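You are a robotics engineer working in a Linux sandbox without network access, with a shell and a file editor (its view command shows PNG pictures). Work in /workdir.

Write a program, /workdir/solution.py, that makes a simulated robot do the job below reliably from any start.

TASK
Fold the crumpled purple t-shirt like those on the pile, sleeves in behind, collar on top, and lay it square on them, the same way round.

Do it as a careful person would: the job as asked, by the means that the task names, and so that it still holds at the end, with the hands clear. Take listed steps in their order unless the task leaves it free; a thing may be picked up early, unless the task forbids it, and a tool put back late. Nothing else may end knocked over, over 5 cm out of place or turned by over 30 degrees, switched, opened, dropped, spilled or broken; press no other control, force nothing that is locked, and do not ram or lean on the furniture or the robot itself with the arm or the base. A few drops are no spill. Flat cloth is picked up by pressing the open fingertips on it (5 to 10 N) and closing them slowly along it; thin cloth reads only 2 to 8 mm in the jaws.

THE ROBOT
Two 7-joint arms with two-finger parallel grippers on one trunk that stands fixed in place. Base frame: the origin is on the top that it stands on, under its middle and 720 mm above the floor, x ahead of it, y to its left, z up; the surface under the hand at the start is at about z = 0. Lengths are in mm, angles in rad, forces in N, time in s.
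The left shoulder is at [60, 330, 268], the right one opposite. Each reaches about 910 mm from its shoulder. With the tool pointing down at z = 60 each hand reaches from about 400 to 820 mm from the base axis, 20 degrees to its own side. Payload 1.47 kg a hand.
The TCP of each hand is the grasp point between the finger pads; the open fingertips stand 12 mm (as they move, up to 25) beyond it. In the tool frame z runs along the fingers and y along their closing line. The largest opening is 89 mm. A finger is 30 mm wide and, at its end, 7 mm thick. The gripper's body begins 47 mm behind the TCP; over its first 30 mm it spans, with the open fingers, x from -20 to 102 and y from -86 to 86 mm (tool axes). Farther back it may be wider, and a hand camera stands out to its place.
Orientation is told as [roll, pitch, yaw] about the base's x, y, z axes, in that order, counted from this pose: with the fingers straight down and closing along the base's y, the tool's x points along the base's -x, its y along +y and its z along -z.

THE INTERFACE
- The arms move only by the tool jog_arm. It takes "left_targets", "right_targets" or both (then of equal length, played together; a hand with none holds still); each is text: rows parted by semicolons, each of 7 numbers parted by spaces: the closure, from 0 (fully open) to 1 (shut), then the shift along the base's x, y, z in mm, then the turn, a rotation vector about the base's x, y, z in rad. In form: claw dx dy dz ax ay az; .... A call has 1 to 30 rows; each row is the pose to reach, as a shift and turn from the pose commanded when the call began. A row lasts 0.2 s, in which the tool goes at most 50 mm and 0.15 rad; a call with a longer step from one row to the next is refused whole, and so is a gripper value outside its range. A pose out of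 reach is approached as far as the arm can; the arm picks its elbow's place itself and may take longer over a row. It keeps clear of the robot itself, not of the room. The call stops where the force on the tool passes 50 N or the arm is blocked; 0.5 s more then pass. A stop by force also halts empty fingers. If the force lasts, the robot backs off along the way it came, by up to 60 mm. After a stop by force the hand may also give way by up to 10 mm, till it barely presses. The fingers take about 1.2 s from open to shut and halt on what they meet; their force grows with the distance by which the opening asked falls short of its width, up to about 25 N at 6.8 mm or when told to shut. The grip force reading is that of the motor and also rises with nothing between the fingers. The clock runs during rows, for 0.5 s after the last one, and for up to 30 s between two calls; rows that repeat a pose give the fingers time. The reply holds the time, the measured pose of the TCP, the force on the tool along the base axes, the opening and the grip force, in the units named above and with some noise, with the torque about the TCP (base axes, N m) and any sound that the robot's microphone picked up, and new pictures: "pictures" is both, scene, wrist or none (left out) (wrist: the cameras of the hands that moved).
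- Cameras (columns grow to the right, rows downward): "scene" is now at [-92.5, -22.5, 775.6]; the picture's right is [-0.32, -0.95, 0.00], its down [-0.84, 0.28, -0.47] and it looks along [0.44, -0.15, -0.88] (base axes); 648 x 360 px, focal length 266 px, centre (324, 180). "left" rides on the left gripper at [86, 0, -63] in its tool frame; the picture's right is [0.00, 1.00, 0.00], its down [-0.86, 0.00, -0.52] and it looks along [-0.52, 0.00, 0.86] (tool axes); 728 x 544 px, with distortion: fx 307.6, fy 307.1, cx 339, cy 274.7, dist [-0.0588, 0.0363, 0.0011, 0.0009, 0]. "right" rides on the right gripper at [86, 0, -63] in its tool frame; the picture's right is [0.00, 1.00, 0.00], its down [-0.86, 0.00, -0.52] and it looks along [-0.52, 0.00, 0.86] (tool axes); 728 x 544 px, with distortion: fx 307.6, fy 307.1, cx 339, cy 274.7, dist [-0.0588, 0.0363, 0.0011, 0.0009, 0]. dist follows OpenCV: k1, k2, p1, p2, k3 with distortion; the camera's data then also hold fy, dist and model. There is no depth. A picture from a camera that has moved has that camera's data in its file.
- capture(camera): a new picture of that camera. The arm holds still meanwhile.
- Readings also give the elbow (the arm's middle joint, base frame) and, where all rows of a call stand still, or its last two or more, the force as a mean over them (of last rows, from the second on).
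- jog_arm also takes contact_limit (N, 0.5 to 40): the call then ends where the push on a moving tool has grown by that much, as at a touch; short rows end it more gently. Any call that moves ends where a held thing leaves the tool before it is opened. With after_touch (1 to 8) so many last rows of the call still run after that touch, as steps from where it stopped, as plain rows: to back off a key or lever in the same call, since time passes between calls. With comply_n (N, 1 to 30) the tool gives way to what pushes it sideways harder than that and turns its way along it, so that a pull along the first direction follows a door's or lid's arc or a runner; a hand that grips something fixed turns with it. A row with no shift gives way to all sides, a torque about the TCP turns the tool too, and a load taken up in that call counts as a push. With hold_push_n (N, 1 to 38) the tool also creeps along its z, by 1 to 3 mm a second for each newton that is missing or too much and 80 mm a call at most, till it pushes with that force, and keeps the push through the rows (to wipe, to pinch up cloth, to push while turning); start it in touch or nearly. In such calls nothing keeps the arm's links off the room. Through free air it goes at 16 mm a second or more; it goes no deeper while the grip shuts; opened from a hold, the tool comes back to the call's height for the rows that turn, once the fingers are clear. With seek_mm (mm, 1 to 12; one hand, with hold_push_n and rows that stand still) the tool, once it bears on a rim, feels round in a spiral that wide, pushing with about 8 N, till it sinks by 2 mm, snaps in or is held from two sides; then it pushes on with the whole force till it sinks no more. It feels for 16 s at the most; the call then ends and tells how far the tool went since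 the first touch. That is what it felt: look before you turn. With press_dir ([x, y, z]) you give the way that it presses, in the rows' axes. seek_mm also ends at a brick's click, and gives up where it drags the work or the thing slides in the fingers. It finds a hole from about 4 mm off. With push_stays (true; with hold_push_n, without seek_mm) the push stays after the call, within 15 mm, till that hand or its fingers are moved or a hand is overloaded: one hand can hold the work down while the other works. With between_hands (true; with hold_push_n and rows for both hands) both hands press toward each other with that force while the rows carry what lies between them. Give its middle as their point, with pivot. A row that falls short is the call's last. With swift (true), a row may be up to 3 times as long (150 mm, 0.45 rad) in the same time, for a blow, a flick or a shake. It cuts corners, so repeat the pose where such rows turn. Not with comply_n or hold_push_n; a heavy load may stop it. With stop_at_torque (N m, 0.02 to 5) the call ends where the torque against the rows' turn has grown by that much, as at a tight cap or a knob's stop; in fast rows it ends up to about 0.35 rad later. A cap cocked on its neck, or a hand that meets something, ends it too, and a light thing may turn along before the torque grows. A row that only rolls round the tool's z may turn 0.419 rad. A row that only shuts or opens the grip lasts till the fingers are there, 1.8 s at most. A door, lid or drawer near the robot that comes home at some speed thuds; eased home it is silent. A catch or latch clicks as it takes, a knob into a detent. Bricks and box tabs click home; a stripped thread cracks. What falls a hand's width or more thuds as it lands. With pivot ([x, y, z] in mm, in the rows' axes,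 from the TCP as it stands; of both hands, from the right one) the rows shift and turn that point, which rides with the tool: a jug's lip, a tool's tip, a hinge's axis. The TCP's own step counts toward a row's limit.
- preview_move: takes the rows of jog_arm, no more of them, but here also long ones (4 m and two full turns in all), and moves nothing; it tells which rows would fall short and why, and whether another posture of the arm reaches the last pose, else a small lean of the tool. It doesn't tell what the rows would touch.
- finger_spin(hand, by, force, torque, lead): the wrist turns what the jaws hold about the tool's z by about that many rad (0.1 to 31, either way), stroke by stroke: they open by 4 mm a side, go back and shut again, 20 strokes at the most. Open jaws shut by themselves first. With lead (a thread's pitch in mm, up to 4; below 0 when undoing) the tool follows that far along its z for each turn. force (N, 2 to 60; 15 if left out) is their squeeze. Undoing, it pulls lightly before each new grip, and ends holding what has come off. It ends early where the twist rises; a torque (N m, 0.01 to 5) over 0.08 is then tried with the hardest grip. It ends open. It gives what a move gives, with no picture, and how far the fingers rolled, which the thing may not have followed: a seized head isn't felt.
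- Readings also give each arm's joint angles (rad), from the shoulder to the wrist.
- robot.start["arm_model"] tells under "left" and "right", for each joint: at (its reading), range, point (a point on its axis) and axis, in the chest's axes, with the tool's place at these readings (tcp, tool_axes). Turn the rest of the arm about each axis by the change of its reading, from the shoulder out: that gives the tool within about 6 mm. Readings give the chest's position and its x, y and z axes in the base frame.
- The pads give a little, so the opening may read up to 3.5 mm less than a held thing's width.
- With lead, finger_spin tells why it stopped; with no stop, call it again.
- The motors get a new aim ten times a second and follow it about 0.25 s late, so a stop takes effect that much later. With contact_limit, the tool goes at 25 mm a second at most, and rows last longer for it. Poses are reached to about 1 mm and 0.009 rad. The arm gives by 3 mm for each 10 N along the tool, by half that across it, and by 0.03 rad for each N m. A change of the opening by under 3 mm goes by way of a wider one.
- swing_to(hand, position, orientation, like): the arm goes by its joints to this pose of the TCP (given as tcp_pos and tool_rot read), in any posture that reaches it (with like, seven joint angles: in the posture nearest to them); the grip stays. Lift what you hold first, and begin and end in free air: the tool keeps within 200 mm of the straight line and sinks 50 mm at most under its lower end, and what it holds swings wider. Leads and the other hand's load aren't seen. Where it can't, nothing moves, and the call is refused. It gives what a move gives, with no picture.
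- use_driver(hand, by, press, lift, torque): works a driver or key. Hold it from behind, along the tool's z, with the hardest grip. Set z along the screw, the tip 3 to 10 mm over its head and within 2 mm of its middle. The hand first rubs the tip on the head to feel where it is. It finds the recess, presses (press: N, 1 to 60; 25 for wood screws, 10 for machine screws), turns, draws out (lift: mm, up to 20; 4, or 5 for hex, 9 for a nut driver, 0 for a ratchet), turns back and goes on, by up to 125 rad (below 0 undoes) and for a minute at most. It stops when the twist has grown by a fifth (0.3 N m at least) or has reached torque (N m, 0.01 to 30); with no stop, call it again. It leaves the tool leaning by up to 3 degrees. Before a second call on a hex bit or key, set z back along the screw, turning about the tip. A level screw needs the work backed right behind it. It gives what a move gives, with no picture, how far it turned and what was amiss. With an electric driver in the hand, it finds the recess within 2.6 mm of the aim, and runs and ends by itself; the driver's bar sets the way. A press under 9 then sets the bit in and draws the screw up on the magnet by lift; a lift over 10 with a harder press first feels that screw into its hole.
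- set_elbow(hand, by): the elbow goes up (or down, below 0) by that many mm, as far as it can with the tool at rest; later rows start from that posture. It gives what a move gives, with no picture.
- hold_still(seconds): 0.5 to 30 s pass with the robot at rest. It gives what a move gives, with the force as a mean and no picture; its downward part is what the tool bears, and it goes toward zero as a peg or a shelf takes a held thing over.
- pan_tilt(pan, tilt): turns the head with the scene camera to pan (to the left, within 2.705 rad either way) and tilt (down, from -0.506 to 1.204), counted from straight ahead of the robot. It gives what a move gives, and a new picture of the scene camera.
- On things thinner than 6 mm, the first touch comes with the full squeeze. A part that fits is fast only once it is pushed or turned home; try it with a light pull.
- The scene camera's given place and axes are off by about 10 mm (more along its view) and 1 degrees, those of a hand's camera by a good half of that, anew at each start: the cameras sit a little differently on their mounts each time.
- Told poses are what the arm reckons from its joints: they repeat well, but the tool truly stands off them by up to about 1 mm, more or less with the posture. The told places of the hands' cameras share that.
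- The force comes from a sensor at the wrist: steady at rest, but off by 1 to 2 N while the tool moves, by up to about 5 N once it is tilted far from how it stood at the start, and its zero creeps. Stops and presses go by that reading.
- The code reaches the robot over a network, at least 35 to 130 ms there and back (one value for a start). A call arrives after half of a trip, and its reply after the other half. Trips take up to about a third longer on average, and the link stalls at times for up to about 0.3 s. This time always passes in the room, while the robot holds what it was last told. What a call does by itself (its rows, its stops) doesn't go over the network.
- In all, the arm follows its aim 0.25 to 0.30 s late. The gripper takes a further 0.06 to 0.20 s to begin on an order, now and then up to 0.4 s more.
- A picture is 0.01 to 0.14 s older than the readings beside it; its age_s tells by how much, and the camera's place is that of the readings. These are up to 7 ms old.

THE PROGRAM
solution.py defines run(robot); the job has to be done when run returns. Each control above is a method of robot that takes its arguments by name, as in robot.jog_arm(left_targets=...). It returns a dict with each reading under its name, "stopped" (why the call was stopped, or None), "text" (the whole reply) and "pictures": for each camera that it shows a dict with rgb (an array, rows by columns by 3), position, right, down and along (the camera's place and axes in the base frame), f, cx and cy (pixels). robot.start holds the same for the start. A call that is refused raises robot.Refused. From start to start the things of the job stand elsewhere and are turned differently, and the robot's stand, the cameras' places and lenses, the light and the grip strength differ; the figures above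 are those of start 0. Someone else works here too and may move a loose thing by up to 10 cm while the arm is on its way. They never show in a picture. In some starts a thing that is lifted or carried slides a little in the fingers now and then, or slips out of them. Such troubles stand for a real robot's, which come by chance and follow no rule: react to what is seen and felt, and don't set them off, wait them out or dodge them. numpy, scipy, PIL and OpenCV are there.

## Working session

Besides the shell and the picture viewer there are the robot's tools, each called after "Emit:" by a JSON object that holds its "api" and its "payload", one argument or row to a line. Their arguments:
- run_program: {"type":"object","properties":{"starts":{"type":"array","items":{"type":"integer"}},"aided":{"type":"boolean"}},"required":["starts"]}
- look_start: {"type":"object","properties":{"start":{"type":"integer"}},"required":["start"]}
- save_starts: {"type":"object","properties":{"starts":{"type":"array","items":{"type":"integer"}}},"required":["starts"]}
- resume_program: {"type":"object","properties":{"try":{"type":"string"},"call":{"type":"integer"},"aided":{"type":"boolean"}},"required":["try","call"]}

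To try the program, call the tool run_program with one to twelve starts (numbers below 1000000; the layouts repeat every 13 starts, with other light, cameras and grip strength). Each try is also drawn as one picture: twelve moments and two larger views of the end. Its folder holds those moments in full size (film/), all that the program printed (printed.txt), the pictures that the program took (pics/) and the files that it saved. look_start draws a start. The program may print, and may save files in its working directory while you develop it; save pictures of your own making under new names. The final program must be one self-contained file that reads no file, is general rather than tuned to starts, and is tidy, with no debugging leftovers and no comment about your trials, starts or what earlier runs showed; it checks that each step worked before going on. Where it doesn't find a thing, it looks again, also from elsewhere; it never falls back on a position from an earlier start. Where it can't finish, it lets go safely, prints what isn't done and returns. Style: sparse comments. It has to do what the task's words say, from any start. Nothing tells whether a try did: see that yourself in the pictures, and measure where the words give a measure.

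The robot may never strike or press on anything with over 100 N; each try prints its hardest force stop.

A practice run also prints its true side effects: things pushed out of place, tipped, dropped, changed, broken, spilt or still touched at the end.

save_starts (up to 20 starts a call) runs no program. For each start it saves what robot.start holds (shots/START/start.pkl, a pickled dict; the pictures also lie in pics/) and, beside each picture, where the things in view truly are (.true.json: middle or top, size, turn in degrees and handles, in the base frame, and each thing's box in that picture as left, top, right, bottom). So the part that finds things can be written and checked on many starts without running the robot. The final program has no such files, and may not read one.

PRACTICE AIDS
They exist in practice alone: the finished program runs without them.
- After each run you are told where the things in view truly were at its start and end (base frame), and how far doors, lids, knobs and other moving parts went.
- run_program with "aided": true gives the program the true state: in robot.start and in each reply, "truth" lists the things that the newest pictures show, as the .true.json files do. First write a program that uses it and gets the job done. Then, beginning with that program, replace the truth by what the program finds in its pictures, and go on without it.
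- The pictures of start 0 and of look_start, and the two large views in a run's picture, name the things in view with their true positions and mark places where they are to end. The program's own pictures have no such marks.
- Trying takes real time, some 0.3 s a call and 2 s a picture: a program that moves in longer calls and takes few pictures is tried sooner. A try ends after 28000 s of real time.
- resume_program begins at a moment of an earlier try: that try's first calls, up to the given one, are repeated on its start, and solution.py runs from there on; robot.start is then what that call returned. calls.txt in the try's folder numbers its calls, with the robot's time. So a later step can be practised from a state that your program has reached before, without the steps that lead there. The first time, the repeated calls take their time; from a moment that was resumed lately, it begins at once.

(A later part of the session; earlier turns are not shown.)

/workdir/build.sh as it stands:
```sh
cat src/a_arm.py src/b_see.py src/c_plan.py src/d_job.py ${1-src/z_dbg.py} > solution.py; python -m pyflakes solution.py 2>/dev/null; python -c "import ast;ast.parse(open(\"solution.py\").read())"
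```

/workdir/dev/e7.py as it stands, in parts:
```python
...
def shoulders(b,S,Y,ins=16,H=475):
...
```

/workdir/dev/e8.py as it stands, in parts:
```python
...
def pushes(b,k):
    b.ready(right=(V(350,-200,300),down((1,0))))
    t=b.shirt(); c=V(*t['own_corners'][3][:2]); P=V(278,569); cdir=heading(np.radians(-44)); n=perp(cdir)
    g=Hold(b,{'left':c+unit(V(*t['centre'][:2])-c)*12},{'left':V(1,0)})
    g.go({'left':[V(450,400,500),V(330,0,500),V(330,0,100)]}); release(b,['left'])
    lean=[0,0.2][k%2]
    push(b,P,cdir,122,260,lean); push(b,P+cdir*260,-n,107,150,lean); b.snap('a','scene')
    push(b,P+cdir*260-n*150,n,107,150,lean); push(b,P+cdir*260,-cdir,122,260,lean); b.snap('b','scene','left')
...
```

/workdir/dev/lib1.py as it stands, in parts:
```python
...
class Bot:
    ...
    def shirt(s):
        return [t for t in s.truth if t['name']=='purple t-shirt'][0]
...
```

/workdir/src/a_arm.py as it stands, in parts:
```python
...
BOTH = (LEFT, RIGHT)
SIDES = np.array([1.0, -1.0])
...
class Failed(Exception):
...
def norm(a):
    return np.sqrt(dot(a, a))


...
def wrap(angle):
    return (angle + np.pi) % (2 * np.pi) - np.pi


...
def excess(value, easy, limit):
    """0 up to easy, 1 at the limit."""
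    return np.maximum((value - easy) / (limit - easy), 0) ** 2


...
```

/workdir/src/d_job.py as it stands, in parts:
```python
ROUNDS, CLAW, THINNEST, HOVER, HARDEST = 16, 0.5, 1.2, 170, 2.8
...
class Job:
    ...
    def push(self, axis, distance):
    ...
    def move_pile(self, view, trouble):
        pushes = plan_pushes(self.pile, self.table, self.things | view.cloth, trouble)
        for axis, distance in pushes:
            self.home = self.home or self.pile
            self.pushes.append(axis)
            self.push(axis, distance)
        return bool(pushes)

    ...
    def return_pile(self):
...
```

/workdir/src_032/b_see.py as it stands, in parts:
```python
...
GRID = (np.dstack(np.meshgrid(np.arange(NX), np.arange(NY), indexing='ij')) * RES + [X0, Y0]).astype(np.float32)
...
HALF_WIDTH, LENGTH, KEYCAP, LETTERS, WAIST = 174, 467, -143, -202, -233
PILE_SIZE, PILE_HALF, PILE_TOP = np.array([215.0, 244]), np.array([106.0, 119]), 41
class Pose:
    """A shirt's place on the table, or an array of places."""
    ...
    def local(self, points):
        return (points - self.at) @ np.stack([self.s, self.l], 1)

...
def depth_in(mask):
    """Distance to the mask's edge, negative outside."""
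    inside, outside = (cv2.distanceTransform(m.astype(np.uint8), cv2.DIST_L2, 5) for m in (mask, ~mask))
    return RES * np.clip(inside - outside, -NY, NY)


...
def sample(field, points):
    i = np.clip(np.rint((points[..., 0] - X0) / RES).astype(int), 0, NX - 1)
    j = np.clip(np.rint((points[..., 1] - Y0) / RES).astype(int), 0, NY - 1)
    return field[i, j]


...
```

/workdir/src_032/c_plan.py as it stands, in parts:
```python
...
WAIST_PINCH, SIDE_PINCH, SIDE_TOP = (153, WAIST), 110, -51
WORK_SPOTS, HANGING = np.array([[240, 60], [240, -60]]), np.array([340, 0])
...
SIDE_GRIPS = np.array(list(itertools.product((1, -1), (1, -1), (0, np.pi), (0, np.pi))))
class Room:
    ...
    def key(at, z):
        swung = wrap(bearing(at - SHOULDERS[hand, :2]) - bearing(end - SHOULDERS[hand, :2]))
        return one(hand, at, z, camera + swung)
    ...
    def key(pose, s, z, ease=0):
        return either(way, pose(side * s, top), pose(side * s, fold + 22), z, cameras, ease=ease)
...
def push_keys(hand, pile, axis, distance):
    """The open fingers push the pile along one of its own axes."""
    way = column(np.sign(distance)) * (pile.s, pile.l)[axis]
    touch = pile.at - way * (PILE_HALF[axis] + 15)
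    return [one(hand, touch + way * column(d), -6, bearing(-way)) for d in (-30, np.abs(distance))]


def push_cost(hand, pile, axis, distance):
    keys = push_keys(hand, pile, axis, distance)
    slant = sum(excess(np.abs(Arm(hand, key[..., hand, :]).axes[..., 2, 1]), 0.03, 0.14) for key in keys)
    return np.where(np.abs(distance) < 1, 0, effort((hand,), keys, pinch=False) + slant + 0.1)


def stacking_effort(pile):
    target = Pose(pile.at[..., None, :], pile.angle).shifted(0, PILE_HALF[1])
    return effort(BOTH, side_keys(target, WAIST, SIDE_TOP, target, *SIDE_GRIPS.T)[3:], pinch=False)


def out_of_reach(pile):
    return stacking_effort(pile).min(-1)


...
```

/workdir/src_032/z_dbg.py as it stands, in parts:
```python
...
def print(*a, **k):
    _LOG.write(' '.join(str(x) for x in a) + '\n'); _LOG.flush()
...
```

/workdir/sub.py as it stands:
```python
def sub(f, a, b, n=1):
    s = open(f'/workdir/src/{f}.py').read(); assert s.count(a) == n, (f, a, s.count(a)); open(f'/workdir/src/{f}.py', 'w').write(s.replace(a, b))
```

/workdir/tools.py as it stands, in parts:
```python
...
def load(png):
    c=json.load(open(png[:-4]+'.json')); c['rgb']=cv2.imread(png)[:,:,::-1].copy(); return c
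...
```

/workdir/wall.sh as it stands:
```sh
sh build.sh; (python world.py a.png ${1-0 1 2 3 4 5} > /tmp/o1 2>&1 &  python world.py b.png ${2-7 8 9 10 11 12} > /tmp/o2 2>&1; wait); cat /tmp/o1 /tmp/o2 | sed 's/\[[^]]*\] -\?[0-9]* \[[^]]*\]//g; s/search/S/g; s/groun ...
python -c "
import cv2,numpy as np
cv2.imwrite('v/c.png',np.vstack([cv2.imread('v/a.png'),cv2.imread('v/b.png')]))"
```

```bash
cd /workdir; python - <<'E'
from sub import sub
sub('b_see','''        if (rough < 11 and abs(skew) < 0.2 and 228 < top - fold < 265 and -19 < top < 24
                and min(band.max(initial=0), -band.min(initial=0)) > 134):
            return pose, fold, top
''','''        shoulders = {side: l[np.abs(s - side * SIDE_PINCH) < 4].max(initial=fold) for side in SIDES}
        if (rough < 11 and abs(skew) < 0.145 and 228 < top - fold < 265 and -19 < top < 24
                and min(band.max(initial=0), -band.min(initial=0)) > 134 and min(shoulders.values()) > -40):
            return pose, fold, top, shoulders
''')
sub('b_see','''    """The pose of a shirt that lies neatly folded in half, face up, and the l of its fold and of its top, or None."""''','''    """The pose of a shirt neatly folded in half, face up, and the l of its fold, top and shoulders; or None."""''')
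sub('b_see','''HALF_WIDTH, LENGTH, KEYCAP, LETTERS, WAIST = 174, 467, -143, -202, -233''','''HALF_WIDTH, LENGTH, KEYCAP, LETTERS, WAIST, SIDE_PINCH = 174, 467, -143, -202, -233, 110''')
sub('c_plan','''WAIST_PINCH, SIDE_PINCH, SIDE_TOP = (153, WAIST), 110, -51''','''WAIST_PINCH, SIDE_TOP = (153, WAIST), -51''')
sub('b_see','''[0, -20]) / 30, abs(wrap(key.angle - pile.angle)) / 0.25)''','''[0, -20]) / 28, abs(wrap(key.angle - pile.angle)) / 0.23)''')
sub('d_job','''        shirt, fold, top = found
''','''        shirt, fold, top, shoulders = found
''')
sub('d_job','''        s, l = shirt.local(GRID[view.cloth]).T
        edges = np.array([l[np.abs(s - side * SIDE_PINCH) < 4].max() for side in SIDE_GRIPS[:, 0]])
''','''        edges = np.array([shoulders[side] for side in SIDE_GRIPS[:, 0]])
''')
sub('d_job','''    def push(self, axis, distance):
        hand = min(BOTH, key=lambda h: push_cost(h, self.pile, axis, distance))
        start, stop = push_keys(hand, self.pile, axis, distance)
''','''    def push(self, axis, distance, sideways=0):
        """Pushes the pile along one of its axes, and a little along the other."""
        hand = min(BOTH, key=lambda h: push_cost(h, self.pile, axis, distance))
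        start, stop = push_keys(hand, self.pile, axis, distance)
        stop[hand, :2] += sideways * (self.pile.l, self.pile.s)[axis]
''')
sub('d_job','''        for axis in self.pushes[::-1] * 2:
            distance = self.pile.local(self.home.at)[axis]
            if abs(distance) > 22:
                self.push(axis, distance - 6 * np.sign(distance))
        if self.home and norm(self.pile.at - self.home.at) > 45:
            raise Failed('the pile is not back in its place')
        self.pushes, self.home = [], None
''','''        """Pushes the pile back the way it came, and square to how it stood."""
        for axis in self.pushes[::-1] * 2:
            square, way = Pose(self.pile.at, self.home.angle), -self.home.local(self.pile.at)
            distance = way[axis] - 4 * np.sign(way[axis])
            if abs(distance) > 18 and min(push_cost(h, square, axis, distance) for h in BOTH) < 2 * HARDEST:
                self.pile = square
                self.push(axis, distance, np.clip(way[1 - axis], -abs(distance) / 12, abs(distance) / 12))
        if self.pushes and norm(self.pile.at - self.home.at) < 40:
            self.pushes = []

    def tidy_up(self):
        self.return_pile()
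        if self.pushes:
            raise Failed('the pile is not back in its place')
''')
sub('d_job','''(job.work, job.return_pile, lambda''','''(job.work, job.tidy_up, lambda''')
E
grep -n -B14 -A8 'has moved' runs/032_start187/log.txt | cut -c1-220; grep -l 'has moved' runs/*/log.txt
```

```text
206-   truth pile [508.0, -253.0, 10.0] 89.0
207-VIEW find_shirt 265.2 274.4 2
208-half -442.75120005432495 5.556511953061429 0.8180467021339837 0.027415110698243428 -191.85264230397703 158.45309708223357 -220.97510153936543 215.86179093173732
209-face 0.0956822234121236 [0. 0.] [0.06]
210-face 0.9112536934289065 [-173.32  175.57] [0.]
211-search 0.53 ground 0.01 [476. 177.] -71 [ 0.    0.   -1.    1.    3.14  3.14]
212-#115 swing_to real 2 t=277.5 L [363.2, 247.7, 265.2] g30.8 F[0.0, 0.0, 0.1] q3=0.00 q7=1.77 R [340.3, -430.2, 354.4] g31.2 F[0.0, -0.3, -0.1] q3=-0.01 q7=-0.34 
213-#116 swing_to real 1 t=279.0 L [470.0, 381.9, 194.8] g30.8 F[-0.1, -0.3, 0.1] q3=-0.00 q7=1.40 R [340.4, -430.1, 354.5] g31.2 F[0.0, -0.2, -0.2] q3=-0.01 q7=-0.34 
214-#117 swing_to real 1 t=280.4 L [469.7, 381.6, 194.9] g30.8 F[-0.1, 0.0, 0.1] q3=0.00 q7=1.40 R [461.2, -255.9, 273.4] g31.2 F[-0.4, -0.1, 0.0] q3=0.00 q7=-0.58 
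215-#118 swing_to real 1 t=281.8 L [469.5, 381.9, 194.9] g30.8 F[0.0, -0.1, 0.0] q3=-0.00 q7=1.40 R [453.4, 7.6, 194.0] g31.2 F[0.0, -0.1, 0.3] q3=0.03 q7=-0.81 
216-   >> taken
217-   truth {'own_corners': [[674.0, 8.0, -23.0], [675.0, 354.0, -42.0], [363.0, 384.0, 1.0], [332.0, 37.0, 8.0]], 'neck': [232.0, 206.0, 2.0], 'lies_open': 0.88, 'top_z': 33.0, 'corners': [[684.0, 348.0, -40.0], [305.0
218-   truth pile [505.0, -249.0, 31.0] 91.0
219-   truth pile [508.0, -253.0, 10.0] 89.0
220:the shirt has moved
221-#120 swing_to real 1 t=283.4 L [469.6, 381.1, 194.8] g30.8 F[0.1, 0.0, 0.1] q3=0.00 q7=1.40 R [460.6, -256.4, 274.1] g31.2 F[-0.2, -0.6, 0.0] q3=-0.01 q7=-0.58 
222-#121 swing_to real 1 t=284.9 L [469.5, 381.1, 194.7] g30.8 F[0.1, 0.0, 0.0] q3=0.00 q7=1.40 R [339.6, -430.5, 354.3] g31.2 F[0.1, -0.6, -0.4] q3=-0.01 q7=-0.33 
223-#122 swing_to real 1 t=286.2 L [475.9, 254.7, 259.5] g30.8 F[0.0, 0.1, -0.2] q3=0.02 q7=1.84 R [340.1, -430.2, 354.2] g31.2 F[0.0, -0.2, -0.3] q3=-0.01 q7=-0.33 
224-#123 swing_to real 1 t=288.2 L [445.8, 130.0, 323.8] g30.8 F[-0.1, -0.1, 0.1] q3=0.22 q7=2.19 R [340.2, -429.7, 354.2] g31.2 F[0.2, -0.4, 0.1] q3=-0.01 q7=-0.33 
225-   >> taken
226-   truth {'own_corners': [[674.0, 8.0, -23.0], [675.0, 354.0, -42.0], [363.0, 384.0, 1.0], [332.0, 37.0, 8.0]], 'neck': [232.0, 206.0, 2.0], 'lies_open': 0.88, 'top_z': 33.0, 'corners': [[684.0, 348.0, -40.0], [305.0
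227-   truth pile [505.0, -249.0, 31.0] 91.0
228-   truth pile [508.0, -253.0, 10.0] 89.0
runs/028_start120/log.txt
runs/032_start187/log.txt
```

```bash
cd /workdir; python - <<'E'
from sub import sub
sub('d_job','(bare & (depth_in(view.cloth) > 16))','(bare & (depth_in(view.cloth & self.table) > 16))')
import glob,numpy as np,cv2,shutil,os
os.makedirs('v/oldtables',exist_ok=True)
for L in range(13):
    f=sorted(glob.glob(f'v/newtable_{L}_*.npy'))
    if not f or L==6: continue
    if L==12: f=['v/newtable_12_194.npy']
    if L==5: f=['v/newtable_5_187.npy']
    shutil.copy(f'v/table{L}.npy','v/oldtables/')
    P=np.load(f[0]).astype(np.float32); R=cv2.boxPoints(cv2.minAreaRect(P)); old=np.load(f'v/table{L}.npy')
    Q=cv2.approxPolyDP(P[:,None],8,True)[:,0]
    np.save(f'v/table{L}.npy',Q); print(L,Q.round().tolist(),old.round().tolist())
E
sed -n 60,140p world.py; time sh wall.sh "0 3 1 7" "10 8 5 11"
```

```text
0 [[472.0, 412.0], [-200.0, 410.0], [-200.0, -386.0], [472.0, -384.0], [486.0, -372.0], [492.0, 388.0]] [[-200.0, -390.0], [504.0, -390.0], [504.0, 422.0], [-200.0, 422.0]]
1 [[574.0, 408.0], [-200.0, 406.0], [-198.0, -384.0], [574.0, -382.0], [588.0, -370.0], [592.0, 374.0]] [[-200.0, -408.0], [632.0, -408.0], [632.0, 430.0], [-200.0, 430.0]]
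2 [[282.0, 626.0], [256.0, 624.0], [-200.0, 164.0], [-200.0, -800.0], [-42.0, -800.0], [822.0, 70.0], [814.0, 98.0]] [[-695.0, -300.0], [-105.0, -896.0], [861.0, 60.0], [271.0, 657.0]]
3 [[86.0, -468.0], [622.0, 64.0], [628.0, 92.0], [-170.0, 898.0], [-200.0, 898.0], [-200.0, -204.0], [60.0, -466.0]] [[-760.0, 335.0], [80.0, -500.0], [660.0, 82.0], [-180.0, 918.0]]
4 [[690.0, 394.0], [672.0, 410.0], [568.0, 412.0], [-200.0, 410.0], [-200.0, -386.0], [676.0, -382.0], [694.0, -358.0]] [[-200.0, -392.0], [698.0, -392.0], [698.0, 424.0], [-200.0, 424.0]]
5 [[646.0, -390.0], [664.0, -342.0], [674.0, 174.0], [662.0, 536.0], [624.0, 898.0], [-132.0, 898.0], [-132.0, -378.0], [-108.0, -392.0]] [[-153.0, -394.0], [686.0, -401.0], [695.0, 898.0], [-144.0, 904.0]]
7 [[282.0, 766.0], [256.0, 764.0], [-200.0, 298.0], [-200.0, -800.0], [-184.0, -798.0], [818.0, 212.0], [802.0, 248.0]] [[-768.0, -232.0], [-178.0, -822.0], [868.0, 224.0], [278.0, 814.0]]
8 [[230.0, -608.0], [762.0, -78.0], [768.0, -50.0], [-172.0, 898.0], [-200.0, 898.0], [-200.0, -194.0], [200.0, -604.0]] [[-767.0, 325.0], [208.0, -641.0], [812.0, -32.0], [-163.0, 935.0]]
9 [[350.0, 696.0], [322.0, 694.0], [-200.0, 166.0], [-200.0, -700.0], [-132.0, -800.0], [-38.0, -800.0], [890.0, 142.0], [874.0, 182.0]] [[-671.0, -285.0], [-90.0, -874.0], [923.0, 126.0], [342.0, 715.0]]
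10 [[86.0, -538.0], [622.0, -6.0], [628.0, 20.0], [-32.0, 682.0], [-200.0, 834.0], [-200.0, -274.0], [44.0, -520.0]] [[-780.0, 314.0], [82.0, -568.0], [665.0, 2.0], [-196.0, 883.0]]
11 [[280.0, 768.0], [256.0, 766.0], [-200.0, 310.0], [-200.0, -796.0], [-154.0, -764.0], [820.0, 212.0], [818.0, 232.0]] [[-765.0, -242.0], [-181.0, -819.0], [851.0, 226.0], [267.0, 802.0]]
12 [[650.0, 898.0], [-86.0, 896.0], [-84.0, -418.0], [-68.0, -440.0], [638.0, -442.0], [688.0, -440.0], [702.0, -428.0], [706.0, 572.0]] [[-84.0, -458.0], [726.0, -458.0], [726.0, 898.0], [-84.0, 898.0]]
        r=super().reply(); r['pictures']={}; r['time']=round(s.t,1)
        for h in s.ch: r[h+'_finger_gap']=max(6.,89*(1-s.claw[h]))
        return r
    def swing_to(s,**k): s.t+=2; return super().swing_to(**k)
    def snap(s,label):
        im=np.full((G.NX,G.NY,3),200,np.uint8); P=lambda a:[np.array([G.px(p) for p in a])]
        cv2.fillPoly(im,P(s.table),GR[::-1])
        for A,col in [(s.pile.shifted(0,110)(*A.T),c) for A,c in PILE]+s.shirt: cv2.fillPoly(im,P(A),col[::-1])
        for c in ((60,330),(60,-330),(0,0)): cv2.circle(im,G.px(c),30,(255,255,255),-1)
        for h,col in (('left',(0,0,255)),('right',(255,200,0))):
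            A=[p[:2] for hh,p in s.path if hh==h]
            if A: cv2.polylines(im,P(A),False,col,3); cv2.circle(im,G.px(A[0]),8,col,-1)
        im=cv2.resize(im[50:520,100:780][::-1,::-1],None,fx=.4,fy=.4,interpolation=cv2.INTER_AREA); cv2.putText(im,f'{s.k} {label}',(3,14),0,.5,(0,0,0)); s.ims.append(im); s.path=[]
    def jog_arm(s,**k):
        if k.get('swift'): return s.reply()
        hs=[h for h in s.ch if h+'_targets' in k]; tip=lambda h:s.pose(h)[0]+25*s.pose(h)[1][:,2]
        was={h:s.claw[h] for h in hs}; p0={h:tip(h) for h in hs}
        for h in hs:
            p,R=s.pose(h); last=np.zeros(7)
            for row in k[h+'_targets'].split(';'):
                v=np.array(row.split(),float); assert np.linalg.norm(v[1:4]-last[1:4])<=50 and (Rot.from_rotvec(v[4:])*Rot.from_rotvec(last[4:]).inv()).magnitude()<=0.15,(v,last)
                last=v; s.q[h]=s.ch[h].solve(s.q[h],p[None]+v[1:4],(Rot.from_rotvec(v[4:]).as_matrix()@R)[None],3,w=V(1,1,.3,1,1,1,1)); s.claw[h]=v[0]
                if v[0]>0.99 or (v[0]==0 and tip(h)[2]<10): s.path.append((h,tip(h)))
        s.t+=0.5+0.2*len(k[hs[0]+'_targets'].split(';'))
        h=hs[0]
        if s.claw[h]==0 and p0[h][2]<10 and tip(h)[2]<10:
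            d=(tip(h)-p0[h])[:2]; s.pile=G.Pose(s.pile.at+d-30*G.unit(d),s.pile.angle); s.snap('push')
        if was[h]>.99 and s.claw[h]<.9 and s.path:
            A=[p for hh,p in s.path if hh==h]; A=[A[-1]+V(0,400*np.sign(-A[-1][1]),0)]+A if not any(G.norm((A[-1]-a)[:2])>70 for a in A) else A; d=G.unit(next((A[-1]-a)[:2] for a in A[::-1] if G.norm((A[-1]-a)[:2])>70)); at=np.mean([tip(x)[:2] for x in hs],0); F=G.Pose(at+d*(max(a[2] for a in A[-8:] if G.norm((A[-1]-a)[:2])<6)-A[-1][2]),G.bearing(d))
            span=G.norm(tip(hs[0])-tip(hs[-1]))
            if len(hs)==1:
                Q=np.array(A)[::-1,:2]; u=np.r_[0,np.cumsum(G.norm(np.diff(Q,axis=0)))]; f=lambda l:V(np.interp(-l,u,Q[:,0]),np.interp(-l,u,Q[:,1]))
                s.shirt=[(np.array([f(l)+a*G.perp(G.unit(f(l)-f(l-30))) for a,l in mirror([(5,0),(70,-200),(70,-380),(10,-500)])]),PU)]; lab='trail'
            elif span>330:
                sg=s.rng.choice([1,-1]); u=V(.782,.623); s.face=s.rng.random()<.5
                if s.rng.random()<.6: s.shirt=[(F(sg*((P-[47.5,-292])@u),-((P-[47.5,-292])@G.perp(u))),c) for P,c in DIAG[:3 if s.face else 1]]; lab='A'
                else: s.shirt=[(F(*mirror([(265,0),(265,-30),(174,-70),(174,-320)]).T),PU)]+([(F.shifted(0,145)(*P.T),c) for P,c in [(mirror([(41,-145),(47,-176)]),YE),KEY[1]]] if s.face else []); lab="B"; s.fr=F.shifted(0,145)
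                lab+=' up' if s.face else ' down'
            elif span>230:
                B=[p for hh,p in s.path if hh!=h]; m0=(A[0]+B[0])[:2]/2; top=max(p[2] for p in A); waist=top<420
                c0=s.shirt[0][0].mean(0); d0=(s.fr.l*-1) if waist else m0-c0
                cr=lambda a,b: a[0]*b[1]-a[1]*b[0]>0
                s.face^=cr(d0,A[0][:2]-m0)!=cr(d,A[-1][:2]-at)
                s.fr=F.reversed().shifted(0,237) if waist else F.shifted(0,54) if span<280 else F.reversed().shifted(0,448)
                s.shirt=[(s.fr(*P.T),c) for P,c in (HALF if waist else FLAT)[:3 if s.face else 1]]; lab=('half' if waist else 'flat')+(' up' if s.face else ' down')
            else: s.shirt=[]; lab='side'
            s.snap(lab)
        r=s.reply()
        if k.get("pictures"): r['pictures']={h:s.shot(h) for h in hs}
        return r
if __name__=='__main__':
    rows=[]
    for k,var in [(int(a.split('/')[0]),int((a+'/0').split('/')[1])) for a in sys.argv[2:]]:
        os.makedirs(f'/tmp/d/start{k}',exist_ok=True); os.chdir(f'/tmp/d/start{k}'); w=World(k,var); t=time.time()
        g={}; exec(compile(open('/workdir/solution.py').read(),'/workdir/solution.py','exec'),g); g['mount_errors']=lambda shots: np.zeros((2,6)); g['ROUNDS']=8; g['Job'].inspect=lambda s,*a: True; g['Job'].view_packet=lambda s: g['View']([s.look(g['box'](s.pile, g['PILE_HALF']), 41, 380)[0]], 35)
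        g['run'](w); g['_LOG'].close()
        print(k,var,w.pile.at.round(),'real',round(time.time()-t),'sim',round(w.t),' | '.join(l.strip()[:110] for l in open('log.txt') if l[0]!='#' and not l.startswith(('half','face','find_','VIEW','cpu','hems','inspect'))))
        rows+=(w.ims+[np.zeros((188,272,3),np.uint8)]*14)[:7*int(os.environ.get("R",1))]
    cv2.imwrite('/workdir/v/'+sys.argv[1],grid(rows,7))
0 0 [349. 256.] real 12 sim 219 dock ((0.7585437940486408), []) | S 0.63 g 0.08  | S 0.32 g 0.11  | trail | dock ((0.7585437940486408), []) | S 2.17 g 0.34  | why | why | spread | dock ((0.7585437940486408), []) | S 1.44 g 0.03  | flatten | dock ((0.7585437940486408), []) | S 1.34 g 0.49  | fold_half | dock ((0.7585437940486408), []) | side -51.0 [17.94 19.04 26.08 25.23  9.83  9.83  2.86  0.63 25.09 23.73 36.88 24.86  9.66  9.74  2.75  2.82] | fold_sides 
3 0 [430.  73.] real 11 sim 346 dock ((1.973136), [(0, (-30.0)), (1, (-60.0))]) | make_room | S 1.09 g 0.04  | S 0.95 g 0.17  | trail | S 0.57 g 0.05  | S 0.82 g 0.15  | trail | S 2.99 g 0.03  | why | why | spread | S 7.29 g 0.01  | why 0:strain0=0.9(q7 2.0) 0:strain1=0.7(q7 -0.2) 3:strain0=1.9(q7 3.1) 4:strain0=1.9(q7 3.1) 5:strain0=0.6(q7  | flatten | S 3.12 g 0.02  | why 0:strain1=0.6(q7 2.5) | flatten | S 5.66 g 1.81  | why 0:strain0=0.6(q7 2.5) | why 0:clash=1.3 1:clash=1.0 1:strain0=0.9(q7 1.6) 2:clash=1.3 3:clash=0.8 4:clash=0.9 6:clash=0.9 | fold_half | side -72.21626238236084 [21.   11.97 20.36 10.55 10.78 12.76 13.28 12.59 23.33 11.19 23.61 11.61  9.35 10.95   | fold_sides 
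1 0 [449. 256.] real 7 sim 207 S 0.48 g 0.05  | S 0.17 g 0.08  | trail | S 0.83 g 0.05  | spread | S 1.82 g 0.05  | flatten | S 0.69 g 0.42  | fold_half | side -51.0 [27.93 19.35 27.43 25.03  1.17  1.15  1.97  1.17 25.43 19.07 26.27 25.55  0.1   0.17  0.69  0.1 ] | fold_sides 
7 0 [283. 563.] real 11 sim 313 S 0.07 g 0.01  | trail | S 0.31 g 0.05  | spread | S 2.04 g 0.03  | why | flatten | S 0.11 g 0.01  | S 0.50 g 0.00  | flatten | dock ((2.1258872), [(1, (360.0)), (0, (180.0))]) | S 3.55 g 2.48  | why | why 0:strain0=0.9(q7 0.9) | fold_half | dock ((2.3250246), [(1, (315.0)), (0, (150.0))]) | side -51.0 [ 7.64 10.51 16.98 18.04 11.42 11.44  2.05  0.91  6.89 10.55 20.62 21.29 11.9  11.8   2.32  1.63] | fold_sides 
10 0 [429.   3.] real 11 sim 353 dock ((2.637098), [(0, (-60.0)), (1, (-30.0))]) | make_room | S 2.16 g 0.04  | why 2:strain0=1.6(q7 2.3) | S 1.06 g 0.04  | trail | S 0.75 g 0.04  | S 0.48 g 0.04  | trail | S 2.84 g 0.02  | why | why | spread | S 4.70 g 0.01  | why | flatten | S 2.65 g 0.04  | why 0:strain1=0.5(q7 -0.3) | flatten | S 4.38 g 1.16  | why 6:strain1=0.7(q7 0.1) 7:strain1=0.7(q7 0.1) | why 0:clash=1.2 1:clash=0.9 1:strain0=0.7(q7 1.5) 2:clash=0.9 3:clash=0.6 4:clash=0.7 5:clash=0.7 6:clash=1.0  | fold_half | side -51.0 [20.25 11.3  19.75 10.39 13.48 10.48 16.14 13.25 22.02 12.59 21.49 11.    9.34 11.26  1.76 10.91] | fold_sides 
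8 0 [569. -66.] real 7 sim 213 S 0.36 g 0.04  | S 0.25 g 0.03  | trail | S 2.29 g 0.08  | why | why | spread | S 2.61 g 0.05  | why 0:strain1=0.9(q7 0.7) 3:strain0=0.5(q7 2.6) 4:strain0=0.5(q7 2.6) 5:strain0=0.5(q7 2.3) | flatten | S 1.36 g 0.16  | fold_half | side -51.0 [21.4  12.74 20.99 11.29  9.84  9.98  1.69  1.32 20.35 10.66 20.48 10.62 10.84 10.96  2.36  1.68] | fold_sides 
5 0 [ 505. -249.] real 7 sim 214 S 5.14 g 0.03  | why 0:clash=1.0 0:strain0=3.6(q7 2.7) 1:strain0=1.2(q7 2.7) 2:strain0=0.5(q7 2.7) 3:strain0=0.5(q7 2.7) | S 1.27 g 0.05  | trail | S 0.99 g 0.06  | spread | S 0.69 g 0.04  | flatten | S 0.53 g 0.02  | fold_half | side -51.0 [12.23  9.82 12.07  0.89 18.33 18.05 20.61 26.07 12.19  9.62 12.12  0.46  8.64 19.71 18.81 30.01] | fold_sides 
11 0 [283. 565.] real 9 sim 280 S 0.12 g 0.00  | S 9.17 g 0.02  | why 0:strain1=5.7(q7 -2.6) 0:lean1=1.2 0:tilt1=1.7 2:strain1=0.6(q7 0.5) | trail | S 0.60 g 0.06  | spread | S 0.27 g 0.03  | flatten | dock ((2.1336484), [(1, (360.0)), (0, (165.0))]) | S 4.60 g 0.92  | why | why | fold_half | dock ((2.3683546), [(1, (300.0)), (0, (150.0))]) | side -51.0 [10.03 10.6  16.69 17.46  3.22  9.76  5.76  9.75  9.95 10.5  21.08 22.18  3.14  9.78  5.6   9.7 ] | fold_sides 
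real	0m41.241s
user	1m14.657s
sys	0m2.206s
```

View /workdir/v/c.png

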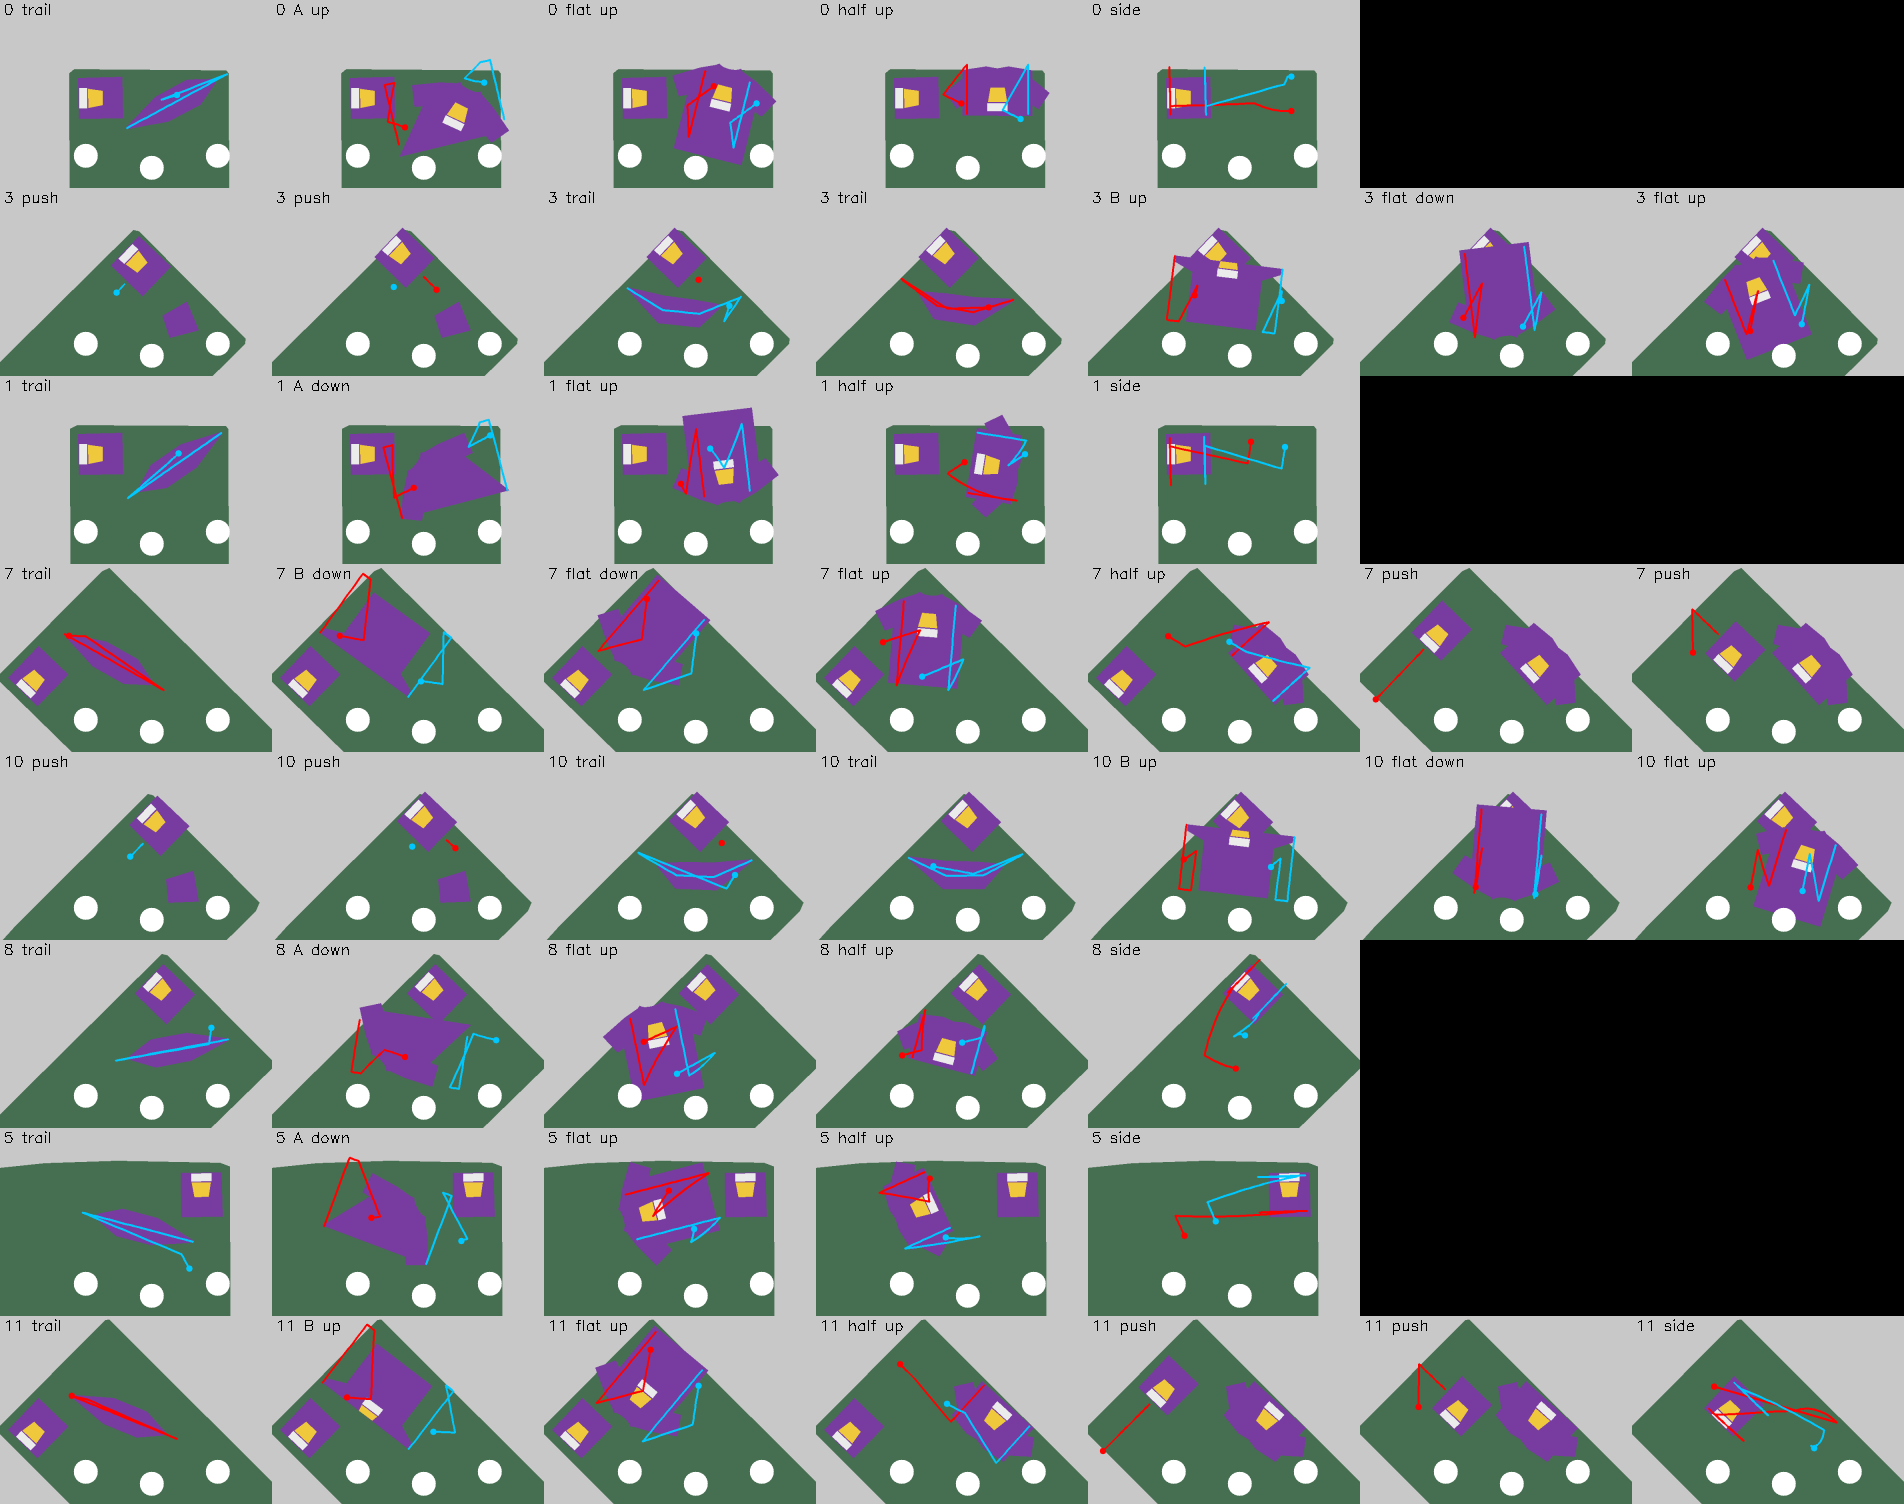

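```bash
cd /workdir; python - <<'E'
from sub import sub
sub('c_plan','''def out_of_reach(pile):
    return stacking_effort(pile).min(-1)


def in_the_way(pile):
    """How much the pile crowds the place where both hands can lay a shirt out."""
    gaps = [norm(np.maximum(np.abs(pile.local(spot)) - PILE_HALF, 0)) for spot in WORK_SPOTS]
    return np.maximum(165 - np.array(gaps), 0).mean(0) / 27


def plan_pushes(pile, table, things, trouble):
    """The pushes (axis, distance) that lessen the trouble with the pile's place; none if that is small."""
    best = (trouble(pile) - 1.0, [])
''','''def hindrance(pile, stacking):
    """How much the pile crowds the place where a shirt is laid out, and for stacking, how hard it is to reach."""
    gaps = [norm(np.maximum(np.abs(pile.local(spot)) - PILE_HALF, 0)) for spot in WORK_SPOTS]
    crowding, reach = np.maximum(165 - np.array(gaps), 0).mean(0) / 27, stacking_effort(pile).min(-1)
    return 0.6 * crowding + reach if stacking else crowding + reach / 99


def plan_pushes(pile, table, things, stacking):
    """The pushes (axis, distance) that make the pile less of a hindrance; none if little is gained."""
    best = (hindrance(pile, stacking) - 1.0, [])
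''')
sub('c_plan','cost += trouble(stops[-1])','cost += hindrance(stops[-1], stacking)')
sub('c_plan','excess(sample(inside, swept), -15, -40)','excess(sample(inside, swept), -22, -52)')
sub('d_job','plan_pushes(self.pile, self.table, self.things, out_of_reach)','plan_pushes(self.pile, self.table, self.things, True)')
sub('d_job','''    def move_pile(self, view, trouble):
        pushes = plan_pushes(self.pile, self.table, self.things | view.cloth, trouble)''','''    def move_pile(self, view, stacking):
        pushes = plan_pushes(self.pile, self.table, self.things | view.cloth, stacking)''')
sub('d_job','self.move_pile(view, lambda pile: in_the_way(pile) + out_of_reach(pile) / 99)','self.move_pile(view, stacking=False)')
sub('d_job','self.move_pile(view, out_of_reach)','self.move_pile(view, stacking=True)')
E
sh wall.sh "0 3 2 7 12" "10 8 9 11 4" | sed 's/dock (([0-9.]*), \[\]) |//g; s/| why[^|]*//g'
```

```text
0 0 [349. 256.] real 13 sim 219  S 0.63 g 0.08  | S 0.32 g 0.11  | trail |  S 2.17 g 0.34  | spread |  S 1.44 g 0.03  | flatten |   S 1.34 g 0.49  | fold_half |   side -51.0 [17.94 19.04 26.08 25.23  9.83  9.83  2.86  0.63 25.09 23.73 36.88 24.86  9.66  9.74  2.75  2.82] | fold_sides 
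3 0 [428.  77.] real 13 sim 288 dock ((1.8406216), [(1, (-75.0))]) | make_room | S 1.31 g 0.20  | S 0.95 g 0.17  | trail | S 0.54 g 0.04  | S 0.82 g 0.15  | trail | S 2.90 g 0.03  | spread | S 5.75 g 0.02  | flatten |  S 6.33 g 3.00  | fold_half | S 2.55 g 0.03  | spread | S 3.01 g 0.04  | flatten | Not done: the shirt is not folded
2 0 [281. 424.] real 8 sim 240 S 0.17 g 0.10  | S 0.22 g 0.00  | trail | S 0.35 g 0.02  | spread | S 0.61 g 0.03  | flatten | dock ((2.2297351), [(1, (210.0))]) | S 0.97 g 0.02  | fold_half | dock ((2.06534), [(1, (210.0))]) | side -51.0 [18.36 14.18 19.47 17.35  3.63  1.75 13.16  1.92 15.59 15.77 18.87 18.18  0.85  0.63  1.81  0.64] | fold_sides 
7 0 [283. 564.] real 10 sim 318 S 0.07 g 0.01  | trail | S 0.31 g 0.05  | spread | S 2.04 g 0.03  | flatten | S 0.11 g 0.01  | S 0.50 g 0.00  | flatten | dock ((2.3731072), [(1, (420.0)), (0, (120.0))]) | S 1.80 g 0.48  | fold_half | dock ((2.4011118), [(1, (435.0)), (0, (120.0))]) | side -51.0 [ 9.53  8.83 19.44 18.5  11.99 11.86 14.09 11.27  7.28  6.43 17.31 16.47 10.67 10.74  1.34  0.64] | fold_sides 
12 0 [ 555. -295.] real 8 sim 247 S 3.92 g 0.04  | S 1.72 g 0.04  | S 0.25 g 0.01  | S 0.54 g 0.00  | trail | S 0.83 g 0.08  | spread | S 0.62 g 0.04  | flatten | dock ((0.7748815), [(0, (75.0))]) | S 0.64 g 0.02  | fold_half | dock ((0.7822933), [(0, (75.0))]) | side -51.0 [12.41 10.28 12.39  0.72 19.33 19.01 21.56 27.07 10.16  9.97  2.93  0.61 11.84 13.69 23.23 25.48] | fold_sides 
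10 0 [427.   5.] real 13 sim 349 dock ((2.34425), [(0, (-75.0)), (1, (-45.0))]) | make_room | S 2.06 g 0.03  | S 0.94 g 0.03  | trail | S 2.73 g 0.01  | spread | S 2.63 g 0.01  | flatten | S 2.87 g 0.00  | flatten | S 3.14 g 0.00  | flatten | S 2.54 g 0.16  | S 0.68 g 0.06  | trail | S 2.67 g 0.01  | spread | Not done: the shirt is not folded
8 0 [569. -66.] real 8 sim 213 S 0.36 g 0.04  | S 0.25 g 0.03  | trail | S 2.29 g 0.08  | spread | S 2.61 g 0.05  | flatten | S 1.36 g 0.16  | fold_half | side -51.0 [21.4  12.74 20.99 11.29  9.84  9.98  1.69  1.32 20.35 10.66 20.48 10.62 10.84 10.96  2.36  1.68] | fold_sides 
9 0 [354. 492.] real 9 sim 275 S 0.11 g 0.04  | S 0.56 g 0.00  | trail | S 0.34 g 0.03  | spread | S 0.56 g 0.05  | flatten | dock ((2.1421082), [(1, (315.0)), (0, (120.0))]) | S 1.12 g 0.34  | fold_half | dock ((2.1020837), [(1, (285.0)), (0, (120.0))]) | side -51.0 [12.34 12.09 19.21 19.47  2.67  2.49  2.65  1.67 14.22 13.84 17.27 17.27  1.17  1.31  1.37  0.5 ] | fold_sides 
11 0 [283. 565.] real 9 sim 280 S 0.12 g 0.00  | S 9.17 g 0.02  | trail | S 0.60 g 0.06  | spread | S 0.27 g 0.03  | flatten | dock ((2.3287344), [(1, (420.0)), (0, (120.0))]) | S 3.16 g 1.16  | fold_half | dock ((2.45595), [(1, (435.0)), (0, (105.0))]) | side -51.0 [10.02 10.5  19.28 18.34  1.38 10.55  1.91 10.48 10.   10.41 16.75 16.08  1.   10.55  1.95 10.45] | fold_sides 
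4 0 [549. 256.] real 8 sim 248 S 0.18 g 0.06  | S 0.17 g 0.07  | trail | S 0.50 g 0.01  | spread | S 2.03 g 0.03  | flatten | S 0.42 g 0.01  | S 0.51 g 0.00  | flatten | S 0.39 g 0.05  | fold_half | side -51.0 [27.45 18.79 28.28 19.33  1.42  1.05  2.24  1.41 42.72 28.68 43.23 29.57  0.67  0.18  0.8   0.12] | fold_sides 
```

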